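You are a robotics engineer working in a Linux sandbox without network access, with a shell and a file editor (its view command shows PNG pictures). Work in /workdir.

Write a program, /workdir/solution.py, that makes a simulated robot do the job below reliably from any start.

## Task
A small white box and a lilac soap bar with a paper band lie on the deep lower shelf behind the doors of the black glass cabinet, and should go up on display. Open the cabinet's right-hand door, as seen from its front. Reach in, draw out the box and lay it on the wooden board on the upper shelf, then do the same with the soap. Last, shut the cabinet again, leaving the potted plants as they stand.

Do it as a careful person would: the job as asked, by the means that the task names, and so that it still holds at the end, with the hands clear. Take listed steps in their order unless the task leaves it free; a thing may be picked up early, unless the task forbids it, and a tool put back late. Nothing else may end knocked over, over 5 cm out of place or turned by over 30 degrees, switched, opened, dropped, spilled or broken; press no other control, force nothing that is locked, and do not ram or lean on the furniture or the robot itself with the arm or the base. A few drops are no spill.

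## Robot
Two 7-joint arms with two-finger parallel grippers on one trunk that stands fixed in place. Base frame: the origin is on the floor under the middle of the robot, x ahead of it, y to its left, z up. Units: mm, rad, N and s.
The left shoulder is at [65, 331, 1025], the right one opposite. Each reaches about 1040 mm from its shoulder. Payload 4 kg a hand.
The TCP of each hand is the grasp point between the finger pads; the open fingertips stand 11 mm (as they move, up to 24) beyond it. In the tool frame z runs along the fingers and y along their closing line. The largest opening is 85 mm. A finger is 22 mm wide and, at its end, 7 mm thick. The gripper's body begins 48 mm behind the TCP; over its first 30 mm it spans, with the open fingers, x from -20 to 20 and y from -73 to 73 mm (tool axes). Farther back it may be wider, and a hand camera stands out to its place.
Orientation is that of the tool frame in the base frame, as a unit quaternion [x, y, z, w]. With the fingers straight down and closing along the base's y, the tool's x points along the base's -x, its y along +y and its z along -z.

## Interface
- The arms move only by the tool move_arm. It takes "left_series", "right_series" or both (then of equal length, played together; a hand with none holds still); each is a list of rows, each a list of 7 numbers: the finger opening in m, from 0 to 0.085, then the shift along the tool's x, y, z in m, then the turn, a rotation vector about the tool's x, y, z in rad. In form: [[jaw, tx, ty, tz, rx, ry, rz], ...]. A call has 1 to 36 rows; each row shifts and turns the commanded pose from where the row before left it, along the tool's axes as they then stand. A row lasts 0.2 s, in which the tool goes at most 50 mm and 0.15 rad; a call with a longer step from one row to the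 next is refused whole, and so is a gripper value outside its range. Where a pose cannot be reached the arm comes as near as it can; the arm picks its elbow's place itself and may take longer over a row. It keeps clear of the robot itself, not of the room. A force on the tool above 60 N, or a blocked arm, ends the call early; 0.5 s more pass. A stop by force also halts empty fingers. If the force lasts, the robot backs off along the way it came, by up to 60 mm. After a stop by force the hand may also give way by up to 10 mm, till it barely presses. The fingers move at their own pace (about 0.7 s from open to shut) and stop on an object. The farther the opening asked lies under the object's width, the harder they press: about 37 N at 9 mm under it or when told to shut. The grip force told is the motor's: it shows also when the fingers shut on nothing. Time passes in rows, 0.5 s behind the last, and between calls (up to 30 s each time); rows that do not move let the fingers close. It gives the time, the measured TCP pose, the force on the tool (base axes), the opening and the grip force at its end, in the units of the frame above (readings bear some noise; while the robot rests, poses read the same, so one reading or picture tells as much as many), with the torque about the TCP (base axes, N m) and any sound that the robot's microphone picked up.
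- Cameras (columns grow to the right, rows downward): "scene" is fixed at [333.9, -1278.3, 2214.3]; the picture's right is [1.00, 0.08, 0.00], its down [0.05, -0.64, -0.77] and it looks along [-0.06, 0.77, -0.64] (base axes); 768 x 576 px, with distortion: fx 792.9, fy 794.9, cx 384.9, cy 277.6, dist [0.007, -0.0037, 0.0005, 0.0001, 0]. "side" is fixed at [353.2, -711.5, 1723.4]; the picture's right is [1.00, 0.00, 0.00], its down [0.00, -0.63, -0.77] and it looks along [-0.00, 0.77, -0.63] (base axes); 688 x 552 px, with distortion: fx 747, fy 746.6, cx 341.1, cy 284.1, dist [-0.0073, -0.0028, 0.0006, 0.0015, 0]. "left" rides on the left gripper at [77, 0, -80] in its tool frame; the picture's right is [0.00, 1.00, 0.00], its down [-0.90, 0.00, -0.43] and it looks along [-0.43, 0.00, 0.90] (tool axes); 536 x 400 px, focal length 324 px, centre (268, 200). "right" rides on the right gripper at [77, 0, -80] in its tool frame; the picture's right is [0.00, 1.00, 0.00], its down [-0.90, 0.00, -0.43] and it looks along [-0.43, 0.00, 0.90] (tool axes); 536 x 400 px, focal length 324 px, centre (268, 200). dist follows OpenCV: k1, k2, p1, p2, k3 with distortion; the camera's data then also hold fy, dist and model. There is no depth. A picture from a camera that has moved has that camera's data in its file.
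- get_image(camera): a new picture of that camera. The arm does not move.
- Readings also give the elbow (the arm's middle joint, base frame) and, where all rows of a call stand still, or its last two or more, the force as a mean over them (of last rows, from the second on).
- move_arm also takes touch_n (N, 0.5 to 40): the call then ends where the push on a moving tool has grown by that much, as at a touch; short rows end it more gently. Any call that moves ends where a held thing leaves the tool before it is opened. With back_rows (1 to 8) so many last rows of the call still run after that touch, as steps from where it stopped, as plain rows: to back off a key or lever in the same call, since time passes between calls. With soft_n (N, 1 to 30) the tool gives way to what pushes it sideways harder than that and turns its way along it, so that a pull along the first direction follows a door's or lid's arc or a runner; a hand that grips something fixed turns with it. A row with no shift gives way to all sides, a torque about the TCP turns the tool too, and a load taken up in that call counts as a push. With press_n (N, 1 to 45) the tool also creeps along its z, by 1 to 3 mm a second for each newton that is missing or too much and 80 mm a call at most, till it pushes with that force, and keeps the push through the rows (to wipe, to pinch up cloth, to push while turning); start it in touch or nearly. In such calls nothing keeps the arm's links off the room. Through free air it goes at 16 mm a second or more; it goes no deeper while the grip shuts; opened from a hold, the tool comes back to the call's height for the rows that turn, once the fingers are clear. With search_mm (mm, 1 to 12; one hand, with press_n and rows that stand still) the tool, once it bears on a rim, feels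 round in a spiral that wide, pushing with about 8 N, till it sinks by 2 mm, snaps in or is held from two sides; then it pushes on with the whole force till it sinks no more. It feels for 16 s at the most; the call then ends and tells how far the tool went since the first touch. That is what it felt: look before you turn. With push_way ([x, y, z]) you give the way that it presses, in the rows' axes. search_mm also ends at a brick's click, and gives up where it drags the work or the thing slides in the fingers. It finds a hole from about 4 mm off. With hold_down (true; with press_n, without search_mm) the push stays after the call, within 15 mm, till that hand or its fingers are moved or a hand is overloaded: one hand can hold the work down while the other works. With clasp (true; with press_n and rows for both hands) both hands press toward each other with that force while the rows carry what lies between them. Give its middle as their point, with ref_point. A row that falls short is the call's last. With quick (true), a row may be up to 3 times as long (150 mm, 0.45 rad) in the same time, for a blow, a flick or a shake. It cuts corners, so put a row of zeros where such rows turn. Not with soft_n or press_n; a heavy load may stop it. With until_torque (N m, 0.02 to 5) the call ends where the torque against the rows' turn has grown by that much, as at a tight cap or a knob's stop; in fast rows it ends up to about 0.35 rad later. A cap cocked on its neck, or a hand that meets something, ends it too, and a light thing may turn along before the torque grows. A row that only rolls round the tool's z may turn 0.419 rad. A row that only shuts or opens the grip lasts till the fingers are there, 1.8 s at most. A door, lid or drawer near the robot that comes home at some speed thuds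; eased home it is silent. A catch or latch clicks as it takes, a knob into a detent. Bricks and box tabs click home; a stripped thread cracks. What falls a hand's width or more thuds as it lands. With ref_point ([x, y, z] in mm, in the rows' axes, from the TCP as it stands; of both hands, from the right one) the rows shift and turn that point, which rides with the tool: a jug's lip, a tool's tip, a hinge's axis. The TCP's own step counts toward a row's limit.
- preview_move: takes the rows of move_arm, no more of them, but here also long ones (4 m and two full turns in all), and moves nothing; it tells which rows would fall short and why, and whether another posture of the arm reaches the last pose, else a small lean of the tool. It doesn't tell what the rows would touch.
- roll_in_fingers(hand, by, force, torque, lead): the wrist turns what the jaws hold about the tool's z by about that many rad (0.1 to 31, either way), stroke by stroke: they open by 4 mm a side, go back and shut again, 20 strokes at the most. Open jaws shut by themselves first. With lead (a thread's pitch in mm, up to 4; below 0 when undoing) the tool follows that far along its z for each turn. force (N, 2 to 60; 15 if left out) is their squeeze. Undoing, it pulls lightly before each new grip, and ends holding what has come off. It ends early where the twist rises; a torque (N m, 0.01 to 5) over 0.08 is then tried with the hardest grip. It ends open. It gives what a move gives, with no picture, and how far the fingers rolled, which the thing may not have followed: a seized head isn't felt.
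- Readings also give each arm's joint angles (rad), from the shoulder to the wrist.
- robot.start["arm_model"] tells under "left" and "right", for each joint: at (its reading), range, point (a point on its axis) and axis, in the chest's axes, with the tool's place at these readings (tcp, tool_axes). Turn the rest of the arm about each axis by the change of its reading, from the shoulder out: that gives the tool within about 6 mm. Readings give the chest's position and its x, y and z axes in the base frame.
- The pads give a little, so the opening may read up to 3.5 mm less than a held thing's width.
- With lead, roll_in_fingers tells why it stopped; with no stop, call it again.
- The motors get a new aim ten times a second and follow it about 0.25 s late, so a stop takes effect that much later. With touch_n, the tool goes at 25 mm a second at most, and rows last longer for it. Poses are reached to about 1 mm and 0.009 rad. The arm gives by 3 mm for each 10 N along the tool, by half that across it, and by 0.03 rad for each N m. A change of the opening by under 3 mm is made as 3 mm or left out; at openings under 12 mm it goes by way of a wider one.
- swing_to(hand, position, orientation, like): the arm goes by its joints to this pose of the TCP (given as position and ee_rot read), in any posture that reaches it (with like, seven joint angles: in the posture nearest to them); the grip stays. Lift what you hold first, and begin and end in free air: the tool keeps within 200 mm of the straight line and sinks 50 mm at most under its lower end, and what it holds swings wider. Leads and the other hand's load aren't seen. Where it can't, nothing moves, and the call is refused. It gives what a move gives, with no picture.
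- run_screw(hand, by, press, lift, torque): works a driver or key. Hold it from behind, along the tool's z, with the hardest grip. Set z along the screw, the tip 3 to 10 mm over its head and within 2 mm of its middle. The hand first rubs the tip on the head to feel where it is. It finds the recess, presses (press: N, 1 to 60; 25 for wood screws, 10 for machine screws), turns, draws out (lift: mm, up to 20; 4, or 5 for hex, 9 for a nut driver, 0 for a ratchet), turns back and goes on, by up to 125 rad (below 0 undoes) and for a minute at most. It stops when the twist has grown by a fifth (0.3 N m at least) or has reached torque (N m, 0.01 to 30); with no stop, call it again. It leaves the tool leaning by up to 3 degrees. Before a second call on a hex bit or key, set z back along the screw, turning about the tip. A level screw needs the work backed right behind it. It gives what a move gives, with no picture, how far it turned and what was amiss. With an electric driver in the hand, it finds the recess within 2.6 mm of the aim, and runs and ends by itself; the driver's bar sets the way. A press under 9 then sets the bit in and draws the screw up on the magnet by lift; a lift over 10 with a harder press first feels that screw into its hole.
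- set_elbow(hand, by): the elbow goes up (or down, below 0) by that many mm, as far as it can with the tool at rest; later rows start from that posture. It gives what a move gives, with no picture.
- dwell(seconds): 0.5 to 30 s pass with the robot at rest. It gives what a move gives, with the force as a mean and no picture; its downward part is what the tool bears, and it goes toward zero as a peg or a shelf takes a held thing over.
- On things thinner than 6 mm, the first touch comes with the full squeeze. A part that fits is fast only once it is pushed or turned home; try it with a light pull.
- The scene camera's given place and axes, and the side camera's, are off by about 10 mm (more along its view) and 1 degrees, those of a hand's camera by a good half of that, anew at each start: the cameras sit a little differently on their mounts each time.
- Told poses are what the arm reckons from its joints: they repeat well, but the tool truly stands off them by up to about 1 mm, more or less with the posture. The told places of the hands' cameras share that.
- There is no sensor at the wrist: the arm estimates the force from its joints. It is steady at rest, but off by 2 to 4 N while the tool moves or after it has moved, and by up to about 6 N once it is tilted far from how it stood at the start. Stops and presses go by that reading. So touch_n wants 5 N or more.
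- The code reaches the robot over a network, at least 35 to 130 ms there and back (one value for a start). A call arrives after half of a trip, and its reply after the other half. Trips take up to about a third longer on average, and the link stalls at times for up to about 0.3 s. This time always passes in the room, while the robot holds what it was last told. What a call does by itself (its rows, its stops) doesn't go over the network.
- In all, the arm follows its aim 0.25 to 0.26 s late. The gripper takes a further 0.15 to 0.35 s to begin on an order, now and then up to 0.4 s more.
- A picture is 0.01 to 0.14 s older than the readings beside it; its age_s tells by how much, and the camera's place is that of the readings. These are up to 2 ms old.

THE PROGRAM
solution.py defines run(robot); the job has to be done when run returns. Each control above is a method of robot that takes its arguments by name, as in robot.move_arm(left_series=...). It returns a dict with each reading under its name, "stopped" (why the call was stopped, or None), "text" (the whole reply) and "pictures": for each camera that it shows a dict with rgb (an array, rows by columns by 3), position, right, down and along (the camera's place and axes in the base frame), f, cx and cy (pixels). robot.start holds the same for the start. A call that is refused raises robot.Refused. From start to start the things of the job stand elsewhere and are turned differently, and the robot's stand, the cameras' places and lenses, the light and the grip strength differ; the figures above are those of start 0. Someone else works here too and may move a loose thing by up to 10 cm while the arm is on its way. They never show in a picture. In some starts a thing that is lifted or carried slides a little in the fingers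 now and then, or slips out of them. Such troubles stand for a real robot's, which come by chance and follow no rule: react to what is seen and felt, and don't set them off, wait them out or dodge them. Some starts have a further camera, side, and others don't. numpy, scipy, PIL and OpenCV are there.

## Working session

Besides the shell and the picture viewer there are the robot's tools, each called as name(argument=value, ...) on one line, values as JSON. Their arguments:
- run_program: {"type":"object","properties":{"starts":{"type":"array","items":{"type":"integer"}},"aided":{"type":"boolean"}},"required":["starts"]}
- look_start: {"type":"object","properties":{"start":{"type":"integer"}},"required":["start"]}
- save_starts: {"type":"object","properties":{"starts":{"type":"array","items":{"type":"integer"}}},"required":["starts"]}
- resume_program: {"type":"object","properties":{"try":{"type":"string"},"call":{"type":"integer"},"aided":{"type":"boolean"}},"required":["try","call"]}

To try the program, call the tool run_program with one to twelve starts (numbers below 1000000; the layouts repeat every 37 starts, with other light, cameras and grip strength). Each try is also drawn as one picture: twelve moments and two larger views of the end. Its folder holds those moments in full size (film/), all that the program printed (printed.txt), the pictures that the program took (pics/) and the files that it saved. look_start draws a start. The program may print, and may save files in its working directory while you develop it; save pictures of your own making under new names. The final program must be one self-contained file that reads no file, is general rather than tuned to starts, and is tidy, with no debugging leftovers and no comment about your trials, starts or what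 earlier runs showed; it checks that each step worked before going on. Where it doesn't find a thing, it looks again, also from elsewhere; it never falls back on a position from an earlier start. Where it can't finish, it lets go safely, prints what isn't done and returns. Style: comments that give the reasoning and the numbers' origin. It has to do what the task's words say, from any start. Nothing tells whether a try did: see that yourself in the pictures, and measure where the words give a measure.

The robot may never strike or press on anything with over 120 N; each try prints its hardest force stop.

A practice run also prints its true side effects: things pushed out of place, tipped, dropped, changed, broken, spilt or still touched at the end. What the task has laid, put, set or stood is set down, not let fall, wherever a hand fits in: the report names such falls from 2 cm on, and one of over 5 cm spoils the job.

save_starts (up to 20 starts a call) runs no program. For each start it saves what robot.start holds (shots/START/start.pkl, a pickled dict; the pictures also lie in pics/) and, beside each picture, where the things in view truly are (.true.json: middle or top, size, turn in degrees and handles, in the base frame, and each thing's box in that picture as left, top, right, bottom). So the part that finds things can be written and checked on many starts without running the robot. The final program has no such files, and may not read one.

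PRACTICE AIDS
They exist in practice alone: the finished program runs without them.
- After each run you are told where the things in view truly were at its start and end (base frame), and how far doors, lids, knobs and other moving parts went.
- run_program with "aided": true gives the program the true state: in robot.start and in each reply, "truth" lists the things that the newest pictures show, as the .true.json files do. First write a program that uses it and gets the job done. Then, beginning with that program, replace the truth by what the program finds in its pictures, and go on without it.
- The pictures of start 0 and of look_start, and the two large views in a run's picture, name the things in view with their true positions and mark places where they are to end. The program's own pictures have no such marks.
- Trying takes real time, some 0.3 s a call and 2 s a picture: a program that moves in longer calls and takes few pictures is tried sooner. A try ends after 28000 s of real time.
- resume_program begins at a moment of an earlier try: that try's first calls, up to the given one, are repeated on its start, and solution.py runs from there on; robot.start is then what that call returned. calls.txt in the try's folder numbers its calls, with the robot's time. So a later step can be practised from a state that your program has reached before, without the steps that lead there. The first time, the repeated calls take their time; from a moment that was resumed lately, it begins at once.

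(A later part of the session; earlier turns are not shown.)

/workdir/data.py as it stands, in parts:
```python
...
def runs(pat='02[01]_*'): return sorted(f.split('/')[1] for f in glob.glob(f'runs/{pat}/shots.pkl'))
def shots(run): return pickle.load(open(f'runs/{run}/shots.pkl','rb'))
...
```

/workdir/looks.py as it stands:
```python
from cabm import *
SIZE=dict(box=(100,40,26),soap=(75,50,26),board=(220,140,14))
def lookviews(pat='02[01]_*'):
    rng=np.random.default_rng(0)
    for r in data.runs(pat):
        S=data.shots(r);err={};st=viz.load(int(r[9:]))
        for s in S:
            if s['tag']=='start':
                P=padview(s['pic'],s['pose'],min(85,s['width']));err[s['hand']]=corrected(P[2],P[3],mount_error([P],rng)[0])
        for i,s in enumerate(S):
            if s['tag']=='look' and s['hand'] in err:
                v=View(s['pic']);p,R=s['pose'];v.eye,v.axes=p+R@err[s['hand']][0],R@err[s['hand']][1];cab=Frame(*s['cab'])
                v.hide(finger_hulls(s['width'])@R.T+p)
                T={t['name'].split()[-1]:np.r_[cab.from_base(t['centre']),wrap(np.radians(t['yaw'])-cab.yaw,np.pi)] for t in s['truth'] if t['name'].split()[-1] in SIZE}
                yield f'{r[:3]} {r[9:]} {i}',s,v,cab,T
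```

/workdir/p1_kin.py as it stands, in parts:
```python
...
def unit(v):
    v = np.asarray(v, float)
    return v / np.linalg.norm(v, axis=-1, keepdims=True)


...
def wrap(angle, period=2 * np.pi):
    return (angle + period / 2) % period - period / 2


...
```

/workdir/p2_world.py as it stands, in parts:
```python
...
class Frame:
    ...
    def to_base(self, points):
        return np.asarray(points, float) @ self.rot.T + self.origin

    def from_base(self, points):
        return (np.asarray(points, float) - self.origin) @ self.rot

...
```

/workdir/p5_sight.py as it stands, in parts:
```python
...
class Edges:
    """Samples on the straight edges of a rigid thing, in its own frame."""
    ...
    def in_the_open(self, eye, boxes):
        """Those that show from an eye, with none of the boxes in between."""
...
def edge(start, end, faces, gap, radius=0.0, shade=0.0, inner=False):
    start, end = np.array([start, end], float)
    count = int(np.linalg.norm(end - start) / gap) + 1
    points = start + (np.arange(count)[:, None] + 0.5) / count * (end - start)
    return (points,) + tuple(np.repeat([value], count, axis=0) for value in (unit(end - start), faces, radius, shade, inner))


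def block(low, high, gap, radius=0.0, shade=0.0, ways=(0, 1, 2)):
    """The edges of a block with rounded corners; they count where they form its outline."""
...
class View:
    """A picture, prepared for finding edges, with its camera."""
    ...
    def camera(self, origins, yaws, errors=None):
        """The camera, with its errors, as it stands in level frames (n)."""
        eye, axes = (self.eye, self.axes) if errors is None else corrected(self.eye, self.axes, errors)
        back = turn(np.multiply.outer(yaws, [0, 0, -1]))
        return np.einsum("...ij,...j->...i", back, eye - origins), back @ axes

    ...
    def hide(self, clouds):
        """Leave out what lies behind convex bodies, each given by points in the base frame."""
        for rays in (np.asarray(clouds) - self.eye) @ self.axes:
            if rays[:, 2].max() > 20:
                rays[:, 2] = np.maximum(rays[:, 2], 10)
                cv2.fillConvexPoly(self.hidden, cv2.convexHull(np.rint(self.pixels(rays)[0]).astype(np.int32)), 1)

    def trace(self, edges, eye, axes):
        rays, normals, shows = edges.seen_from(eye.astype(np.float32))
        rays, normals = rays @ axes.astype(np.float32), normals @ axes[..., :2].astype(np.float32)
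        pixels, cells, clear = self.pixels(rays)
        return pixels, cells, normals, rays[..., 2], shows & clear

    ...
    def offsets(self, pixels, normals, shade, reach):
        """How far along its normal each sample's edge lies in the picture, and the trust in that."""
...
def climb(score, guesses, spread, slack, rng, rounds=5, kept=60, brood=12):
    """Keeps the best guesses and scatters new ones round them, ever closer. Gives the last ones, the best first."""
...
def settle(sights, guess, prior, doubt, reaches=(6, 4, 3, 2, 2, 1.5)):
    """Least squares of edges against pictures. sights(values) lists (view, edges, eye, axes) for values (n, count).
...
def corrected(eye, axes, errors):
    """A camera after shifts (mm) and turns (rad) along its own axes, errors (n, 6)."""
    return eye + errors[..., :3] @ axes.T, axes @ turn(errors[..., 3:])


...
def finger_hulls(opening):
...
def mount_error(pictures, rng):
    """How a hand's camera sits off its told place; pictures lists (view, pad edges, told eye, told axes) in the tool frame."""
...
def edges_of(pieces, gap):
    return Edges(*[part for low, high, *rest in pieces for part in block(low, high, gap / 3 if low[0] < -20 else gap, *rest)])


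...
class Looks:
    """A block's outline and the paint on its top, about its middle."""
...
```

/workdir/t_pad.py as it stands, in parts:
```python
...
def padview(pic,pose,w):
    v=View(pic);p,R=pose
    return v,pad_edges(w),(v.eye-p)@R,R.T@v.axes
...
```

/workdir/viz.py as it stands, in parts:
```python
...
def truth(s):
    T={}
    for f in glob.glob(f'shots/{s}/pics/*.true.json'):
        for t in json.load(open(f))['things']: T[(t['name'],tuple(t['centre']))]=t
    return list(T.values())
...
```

View /workdir/tmp/m.png

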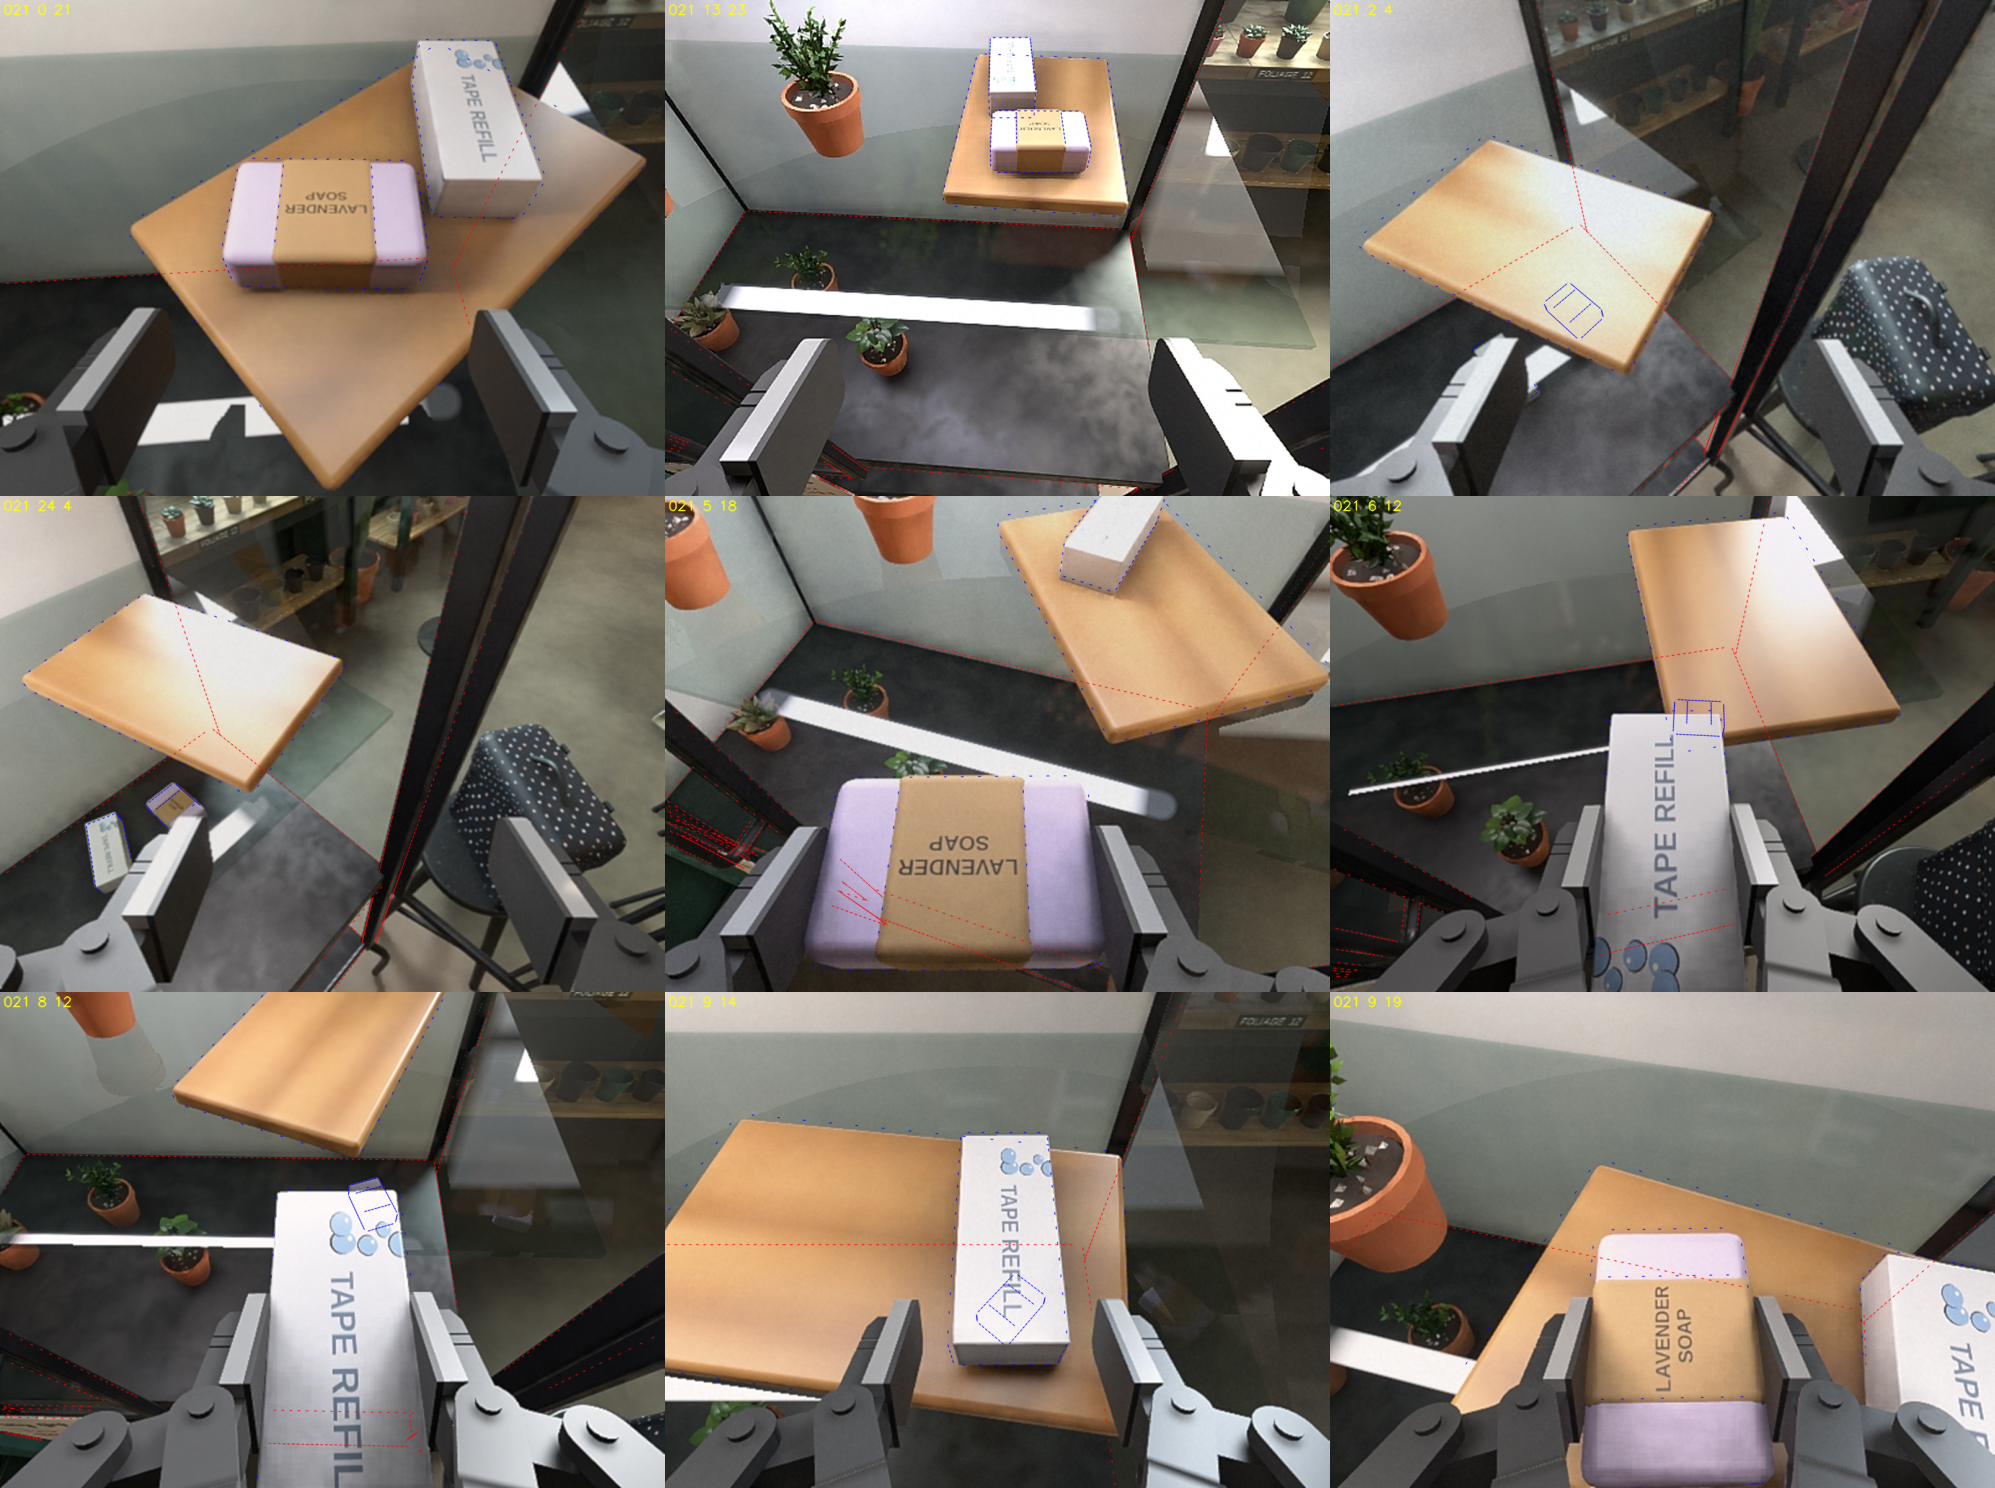

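```bash
cd /workdir; export OMP_NUM_THREADS=1; cat > tmp/l4.py <<'E'
import sys;sys.path.insert(0,'/workdir')
from looks import *
np.set_printoptions(suppress=True,linewidth=200)
print({(t['name'],tuple(t['size'])) for k in range(37) for t in viz.truth(k) if t['name'].split()[-1] in SIZE})
P0=dict(box=[100,40,26,.5,0],soap=[75,50,26,4,18],board=[220,140,14,2,0]);V=[]
for n,s,v,cab,T in lookviews():
    del v.distances,v.paint,v.tone;V.append((n,s,v,cab,T))
    if len(V)>170: break
doubt=np.array([1,1,1,.004,.004,.004])
for name in P0:
  for it in range(3):
    p=np.array(P0[name],float);mk=lambda p:Looks(p[:3],p[3],0,p[4]).edges
    def mk(p):
        half,(x,y,z)=p[:3]/2,np.eye(3);gap=SIZE[name][0]/14.3
        parts=block(-half,half,gap,p[3])
        for side in (-1,1) if p[4] else (): parts.append(edge((side*p[4],p[3]-half[1],half[2]),(side*p[4],half[1]-p[3],half[2]),(side*x,z),gap,inner=True))
        e=Edges(*parts);return e
    E=mk(p);mods=[mk(p+np.eye(5)[k]*.02*(k<4 or p[4]>0)) for k in range(5)];A=np.zeros((5,5));b=np.zeros(5);F=[]
    for n,s,v,cab,T in V:
        t=T.get(name)
        if t is None or (s['held'] and (name=='board' or s['held'][0]==name)) or (t[2]>1000)!=(v.eye[2]>1100): continue
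        o=cab.to_base(t[:3]);o[2]=min((LOWER,UPPER,BOARD_TOP),key=lambda z:abs(z-t[2]+SIZE[name][2]/2))+SIZE[name][2]/2
        sights=lambda x:[(v,E)+v.camera(o,t[3]+cab.yaw,x)]
        e,_,tl=settle(sights,np.zeros(6),np.zeros(6),doubt,(8,6,4,3))
        px,_,nn,_,sh=v.trace(E,*v.camera(o,t[3]+cab.yaw,e+np.vstack([np.zeros(6),np.diag(doubt)*.02])));sh=sh[0]
        if sh.sum()<15: continue
        F.append(tl[0,0]/tl[0,1]);nn=unit(nn[0,sh]);px=px[:,sh];off,tr=v.offsets(px[0],nn,E.shade[sh],(7,4,3)[it])
        Jc=((px[1:]-px[0])*nn).sum(2)/.02
        Jp=np.array([((v.trace(m,*v.camera(o,t[3]+cab.yaw,e))[0][sh]-px[0])*nn).sum(1)/.02 if len(m.point)==len(E.point) else 0*off for m in mods])
        Hcc=np.eye(6)+(Jc*tr)@Jc.T;Hpc=(Jp*tr)@Jc.T;gc=Jc@(tr*off)-e/doubt
        A+=(Jp*tr)@Jp.T-Hpc@np.linalg.solve(Hcc,Hpc.T);b+=Jp@(tr*off)-Hpc@np.linalg.solve(Hcc,gc)
    P0[name]=p+np.linalg.solve(A+np.eye(5)*2,b);P0[name][3]=max(P0[name][3],.05);print(name,P0[name].round(2),np.sqrt(np.diag(np.linalg.inv(A+np.eye(5)*.1))).round(2),np.percentile(F,[10,50]).round(2))
E
python tmp/l4.py
```

```text
{('lavender soap', (75.0, 50.0, 26.0)), ('tape refill box', (100.0, 40.0, 26.0)), ('serving board', (220.0, 140.0, 14.0))}
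box [99.58 40.15 26.93  1.49  0.  ] [0.16 0.08 0.19 0.22 3.16] [0.48 0.98]
box [99.65 40.21 27.04  1.65  0.  ] [0.16 0.08 0.2  0.22 3.16] [0.48 0.98]
box [99.67 40.22 27.03  1.67  0.  ] [0.16 0.08 0.2  0.23 3.16] [0.49 0.98]
soap [74.19 50.17 26.05  3.77 18.01] [0.08 0.08 0.09 0.12 0.02] [0.9 1. ]
soap [74.09 50.16 26.03  3.69 18.01] [0.08 0.08 0.09 0.12 0.02] [0.93 0.99]
soap [74.06 50.15 26.01  3.64 18.01] [0.08 0.08 0.09 0.12 0.02] [0.91 0.99]
board [219.19 139.27  13.64   3.28   0.  ] [0.46 0.37 0.77 0.96 3.16] [0.82 0.92]
board [219.05 139.22  13.73   3.44   0.  ] [0.46 0.37 0.76 0.95 3.16] [0.84 0.91]
board [218.93 139.18  13.86   3.52   0.  ] [0.46 0.37 0.76 0.95 3.16] [0.84 0.91]
```

```bash
cd /workdir; export OMP_NUM_THREADS=1; cat > tmp/l5.py <<'E'
import sys;sys.path.insert(0,'/workdir')
from looks import *
np.set_printoptions(suppress=True,linewidth=200)
LK=dict(box=Looks(np.array([100.,40,26]),.5,WHITE),soap=Looks(np.array([74.,50,26]),3.7,LILAC,18),board=Looks(np.array([219.,139.2,14]),3.5,TAN))
ED=edges_of(CARCASS,15);OP=np.array([p[:2] for p in CARCASS if not p[2]],float);R={}
rng=np.random.default_rng(0)
for r in data.runs():
    S=data.shots(r);M={};kept={}
    for s in S:
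        if s['tag']=='start':
            P=padview(s['pic'],s['pose'],min(85,s['width']));M[s['hand']]=P,mount_error([P],rng)[0];kept[s['hand']]=[]
    for i,s in enumerate(S):
        if s['tag']!='look' or s['hand'] not in M: continue
        P,e0=M[s['hand']];p,Q=s['pose'];cab=Frame(*s['cab']);cabn=cab;v=View(s['pic']);told=p+Q@P[2],Q@P[3];v.eye,v.axes=told;v.hide(finger_hulls(s['width'])@Q.T+p)
        T={t['name'].split()[-1]:np.r_[cab.from_base(t['centre']),wrap(np.radians(t['yaw'])-cab.yaw,np.pi)] for t in s['truth'] if t['name'].split()[-1] in SIZE}
        cam=v.camera(cab.origin,cab.yaw);pic=(v,ED.in_the_open(cam[0],OP))+cam
        fit=lambda pics:settle(lambda x:[(a,b)+corrected(c,d,x) for a,b,c,d in pics],e0,np.zeros(6),MOUNT_DOUBT,(4,3,2,2))[0]
        K=kept[s['hand']]
        errs=dict(pad=e0,one=fit([P,pic]),first2=fit([P]+(K+[pic])[:2]))
        if len(K)<2: K.append(pic)
        for mode,e in errs.items():
            v.eye,v.axes=corrected(*told,e)
            for name,t in T.items():
                if (s['held'] and s['held'][0]==name) or (t[2]>1000)!=(v.eye[2]>1100): continue
                foot=min((LOWER,UPPER,BOARD_TOP),key=lambda z:abs(z-t[2]+SIZE[name][2]/2));z=foot+SIZE[name][2]/2
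                if abs(z-t[2])>3: continue
                cam=lambda P:v.camera(cab.to_base(P*[1,1,0]+[0,0,z]),P[...,2]+cab.yaw)
                pl=t[[0,1,3]];pl=climb(lambda x,sl:LK[name].odds(v,*cam(x),sl),pl+rng.normal(size=(200,3))*[4,4,.02],[2,2,.02],4,rng,3,20,8)[0]
                pl,odds,sd,shown,found=LK[name].fit(v,cam,pl)
                if shown>.45 and sd[:2].max()<2: R.setdefault((name,mode),[]).append(np.r_[pl[:2]-t[:2],np.degrees(wrap(pl[2]-t[3],np.pi)),found])
for k,E in sorted(R.items()):
    E=np.array(E);print(k,len(E),E.mean(0).round(2),E.std(0).round(2),np.abs(E).max(0).round(1))
E
python tmp/l5.py
```

```text
('board', 'first2') 81 [-1.06  0.   -0.07  0.89] [1.16 0.73 0.42 0.09] [7.7 1.9 1.  1. ]
('board', 'one') 80 [-1.32  0.1  -0.09  0.89] [1.03 0.72 0.42 0.1 ] [7.8 2.9 1.3 1. ]
('board', 'pad') 82 [-0.91 -0.23 -0.1   0.88] [1.5  0.93 0.38 0.1 ] [5.7 2.8 1.2 1. ]
('box', 'first2') 98 [-0.47 -0.2   0.09  0.94] [0.96 0.71 0.38 0.06] [5.2 1.9 1.  1. ]
('box', 'one') 98 [-0.67 -0.16  0.07  0.94] [0.93 0.81 0.42 0.06] [4.5 2.2 1.5 1. ]
('box', 'pad') 98 [-0.51 -0.33  0.06  0.94] [1.27 0.86 0.38 0.06] [5.  2.8 1.2 1. ]
('soap', 'first2') 111 [-0.8   0.17  0.05  0.97] [0.81 0.71 0.57 0.04] [4.3 2.3 3.5 1. ]
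('soap', 'one') 111 [-0.83  0.04  0.02  0.97] [0.77 0.63 0.52 0.04] [4.9 1.8 3.4 1. ]
('soap', 'pad') 111 [-0.81  0.04  0.04  0.97] [1.23 0.73 0.53 0.04] [4.6 2.5 3.4 1. ]
```

```bash
cd /workdir; export OMP_NUM_THREADS=1; mkdir -p old; cp p*.py aided.py old/; cat fake.py t_fake.py allfake.sh; cat dev.py | head -30; grep -n "path\|miss" runs/021_start2/printed.txt | head -30
```

```text
"""Kinematic stand-in for the robot: pinv tracking, no physics."""
import viz,json
from p3_plan import *
class Fake:
    class Refused(Exception): pass
    def __init__(s,k):
        s.start=viz.load(k);s.start['truth']=viz.truth(k);s.now=dict(s.start);s.arms={h:Arm(s.start,h) for h in ('left','right')};s.trace=[];s.calls=0
        for h in s.arms: s.set(h,np.array(s.start[h+'_joint angles']))
        s.start=dict(s.now)
    def set(s,h,q):
        p,R=s.arms[h].pose(q);s.now[h+'_joint angles']=q;s.now[h+'_position']=p;s.now[h+'_ee_rot']=Rotation.from_matrix(R).as_quat()
        s.trace.append((h,q))
    def move_arm(s,left_series=None,right_series=None,**k):
        h='left' if left_series else 'right';rows=np.array(left_series or right_series);a=s.arms[h];q=np.array(s.now[h+'_joint angles']);p,R=a.pose(q)
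        assert len(rows)<=36 and np.linalg.norm(rows[:,1:4],axis=1).max()<=.05 and np.linalg.norm(rows[:,4:],axis=1).max()<=.15,rows
        for r in rows:
            d=R@r[1:4]*500
            for i in range(2):
                p=p+d;R=R@turn(r[4:]/2);q=a.refine(q,p,R)[0][0]
            s.set(h,q)
        s.now[h+'_width']=rows[-1,0]*1000;s.now['t']+=.2*len(rows)+.6;s.calls+=1
        return dict(s.now)
    def set_elbow(s,hand,by):
        a=s.arms[hand];q=np.array(s.now[hand+'_joint angles']);p,R=a.pose(q);z=a.elbow(q)[0,2]+by
        for i in range(400):
            if abs(a.elbow(q)[0,2]-z)<5: break
            n=np.linalg.svd(a.jacobian(q)[2][0])[2][6]
            n*=np.sign((a.elbow(q+n*.001)-a.elbow(q))[0,2]*by)
            q2,ok=a.refine(q+n*.02,p,R)
            if not ok[0] or (a.elbow(q2)-a.elbow(q))[0,2]*by<=0: break
            q=q2[0];s.set(hand,q)
        s.now['t']+=1+i*.04;s.calls+=1
        return dict(s.now)
    def preview_move(s,**k): return {}
    def get_image(s,camera): return dict(s.now)
    def dwell(s,seconds): return dict(s.now)

import lay
from aided import *
class FakeAided(Aided):
    """things follow the plan ideally"""
    def __init__(s,robot,k):
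        super().__init__(robot);s.true={}
        for n,x in lay.layout(k)[1].items(): s.true[n]=[np.array([x[0],x[1],1056. if n=='board' else 756.]),x[2]]
    def sight_handle(s): pass
    def look(s,hand):
        for n,(c,y) in s.true.items():
            t=s.things[n]
            if t is s.held or (t.centre is not None and n!='board' and t.centre[2]>1000): continue
            t.centre,t.yaw=c.copy(),y
    def approach(s,hand,thing,*a):
        r=super().approach(hand,thing,*a)
        if r is None: s.kinds+='!'
        elif s.pending: s.true[thing.name]=s.pending
        return r
    def drag(s,hand,thing,d):
        s.kinds=getattr(s,'kinds','')+('d' if thing is s.wanted else 'X');s.pending=[d.centre+np.r_[s.rng.normal(0,3,2),0],d.yaw+s.rng.normal(0,.06)]
        super().drag(hand,thing,d);s.pending=None
    def grasp(s,hand,thing,d):
        s.kinds=getattr(s,'kinds','')+'g';s.pending=None
        return super().grasp(hand,thing,d)
    def next_stroke(s,hand,thing,skew):
        t=time.time();kind,d=super().next_stroke(hand,thing,skew);s.plan_time=getattr(s,'plan_time',0)+time.time()-t;s.wanted=thing
        if not kind: s.kinds=getattr(s,'kinds','')+'?'
        return kind,d
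    def grip(s,hand,opening):
        super().grip(hand,opening)
        if opening==0 and hand=='right' and s.way is not None and s.cabinet.from_base(s.pose(hand)[0])[0]<0: s.now['right_width']=8.
        return s.width(hand)
    def width(s,hand):
        if getattr(s,'way',None) is not None and hand=='right' and s.jaw[hand]==0 and s.cabinet.from_base(s.pose(hand)[0])[0]<10: return 8.
        return super().width(hand)
    def clamp(s,hand,thing,width): s.grip(hand,width);return True
    def holds(s,hand,width): return True
import sys,fake,time,io,contextlib,traceback
ks=[int(k) for k in sys.argv[1:] if k!='-v'] or range(37)
for k in ks:
    r=fake.Fake(k);c=fake.FakeAided(r,k);t=time.time();buf=io.StringIO();res='ok'
    try:
        with contextlib.redirect_stdout(sys.stdout if '-v' in sys.argv else buf): c.job()
    except fake.Stuck as e: res='STUCK '+str(e)
    except Exception: res=' | '.join(l.strip() for l in traceback.format_exc().split('\n')[-5:] if l.strip(' ^~'))[-200:]
    o=buf.getvalue();open(f'tmp/fake{k}.txt','w').write(o)
    print(k,res,'sim %.0f'%r.now['t'],'calls',r.calls,'cpu %.0f'%(time.time()-t),'plan %.0f'%getattr(c,'plan_time',0),getattr(c,'kinds',''),'elbows',o.count('elbow'),'paths',o.count('  path'),'miss',o.count('rows'),flush=True)
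export OMP_NUM_THREADS=1
timeout 570 python3 t_fake.py $(seq 0 2 36) > tmp/fa.txt 2>&1 & timeout 570 python3 t_fake.py $(seq 1 2 36) > tmp/fb.txt 2>&1; wait; cat tmp/fa.txt tmp/fb.txt | sort -n | cut -c1-250
import pickle,time,os
from p2_world import *
np.set_printoptions(precision=3,suppress=True,linewidth=170)
def true_cab(things):
    d=[t for t in things if 'near door' in t['name']][0]
    p=np.array(d['pivot'][:2]);c=np.array(d['centre'][:2])
    a=np.arctan2(*(c-p)[::-1])-np.arctan2(168,6)-np.radians(d['now'])
    return Frame(p[0],p[1],np.radians(np.round(np.degrees(a)/15)*15))
def things_of(tr):
    if isinstance(tr,dict): tr=tr.get('things',tr)
    return tr
class Dev:
    def __init__(s,robot):
        s.robot=robot;s.r=robot.start;s.arms={h:Arm(robot.start,h) for h in ('left','right')};s.rng=np.random.default_rng(0)
        s.cab=true_cab(things_of(robot.start['truth']));s.door=0;s.shots=[]
    def q(s,h): return np.array(s.r[h+'_joint angles'])
    def space(s,h,**k):
        o='left' if h=='right' else 'right'
        at,r=s.arms[o].balls(s.q(o),np.array(HAND_BALLS+finger_balls(85),float))
        return Space(s.arms[h],[(s.cab,np.concatenate([CABINET,FAR_HANDLE,ROOM])),(s.cab.turned(s.door),np.concatenate([DOOR,NEAR_HANDLE]))],(at[0],r),**k)
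    def swing(s,h,q):
        p,R=s.arms[h].pose(q);t0=s.r['t'];q0=s.q(h);w=time.time()
        s.r=s.robot.swing_to(hand=h,position=p.tolist(),orientation=Rotation.from_matrix(R).as_quat().tolist(),like=q.tolist())
        print('swing',h,'dq',np.abs(q-q0).max().round(2),'err',s.q(h)-q,'dt %.1f'%(s.r['t']-t0),'wall %.1f'%(time.time()-w),s.r['stopped'],np.array(s.r[h+'_position'])-p)
    def go(s,h,p,R):
        sp=s.space(h);Q=s.arms[h].postures(p,R)
        if len(Q): c=sp.clearance(Q);Q=Q[c>min(30,c.max()-5)]
        if not len(Q) or c.max()<8: print('no posture');return False
        t=time.time();path=find_path(sp,s.q(h),Q,s.rng)
        if path is None: print('no path');return False
3:  path right share 1.0 rounds 3 cost 1080 t 2.9
5:  path left share 1.0 rounds 10 cost 802 t 2.9
13:  path left share 1.0 rounds 3 cost 1368 t 32.4
14:  path left share 1.0 rounds 40 cost 2486 t 39.6
17:  path left share 1.0 rounds 24 cost 1491 t 52.8
18:   elbow -130 miss 11
21:  no path left share 1.0 goals 988 ends [11. 48. 48. 48. 48. 48.]
22:  no path left share 0.7 goals 988 ends [11. 48. 48. 48. 48. 48.]
23:  path left share 0.7 rounds 81 cost 4089 t 67.7
24:   rows 24 miss 69 [-0.02 -0.05 -0.06 -0.    0.14 -0.01 -0.15] [ 1.94 -0.88  1.9   2.18 -0.13  0.53  1.88]
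25:  path left share 1.0 rounds 3 cost 926 t 90.0
30:  path left share 1.0 rounds 72 cost 3998 t 100.8
31:   elbow -5 miss 26
32:   rows 17 miss 85 [-0.09 -0.03 -0.13  0.   -0.01 -0.07  0.08] [ 0.35  0.88  0.37  2.19 -2.42  1.21  2.83]
33:  path left share 1.0 rounds 21 cost 1041 t 120.3
34:   elbow -10 miss 20
37:  path left share 1.0 rounds 72 cost 3464 t 124.3
38:   elbow 36 miss 8
39:   elbow 10 miss 7
42:  no path left share 1.0 goals 1069 ends [13. 53. 53. 51. 43. 39.]
43:  path left share 0.7 rounds 39 cost 2418 t 150.0
44:   elbow -12 miss 27
45:   rows 8 miss 69 [-0.09  0.   -0.09 -0.    0.   -0.   -0.01] [ 0.97 -0.06  0.04  2.12 -1.88 -0.8   1.4 ]
46:  path left share 1.0 rounds 0 cost 22 t 169.1
47:  path left share 1.0 rounds 75 cost 3047 t 170.1
48:   elbow -24 miss 19
53:  path left share 1.0 rounds 0 cost 525 t 191.8
55:  path left share 1.0 rounds 24 cost 1222 t 194.5
```

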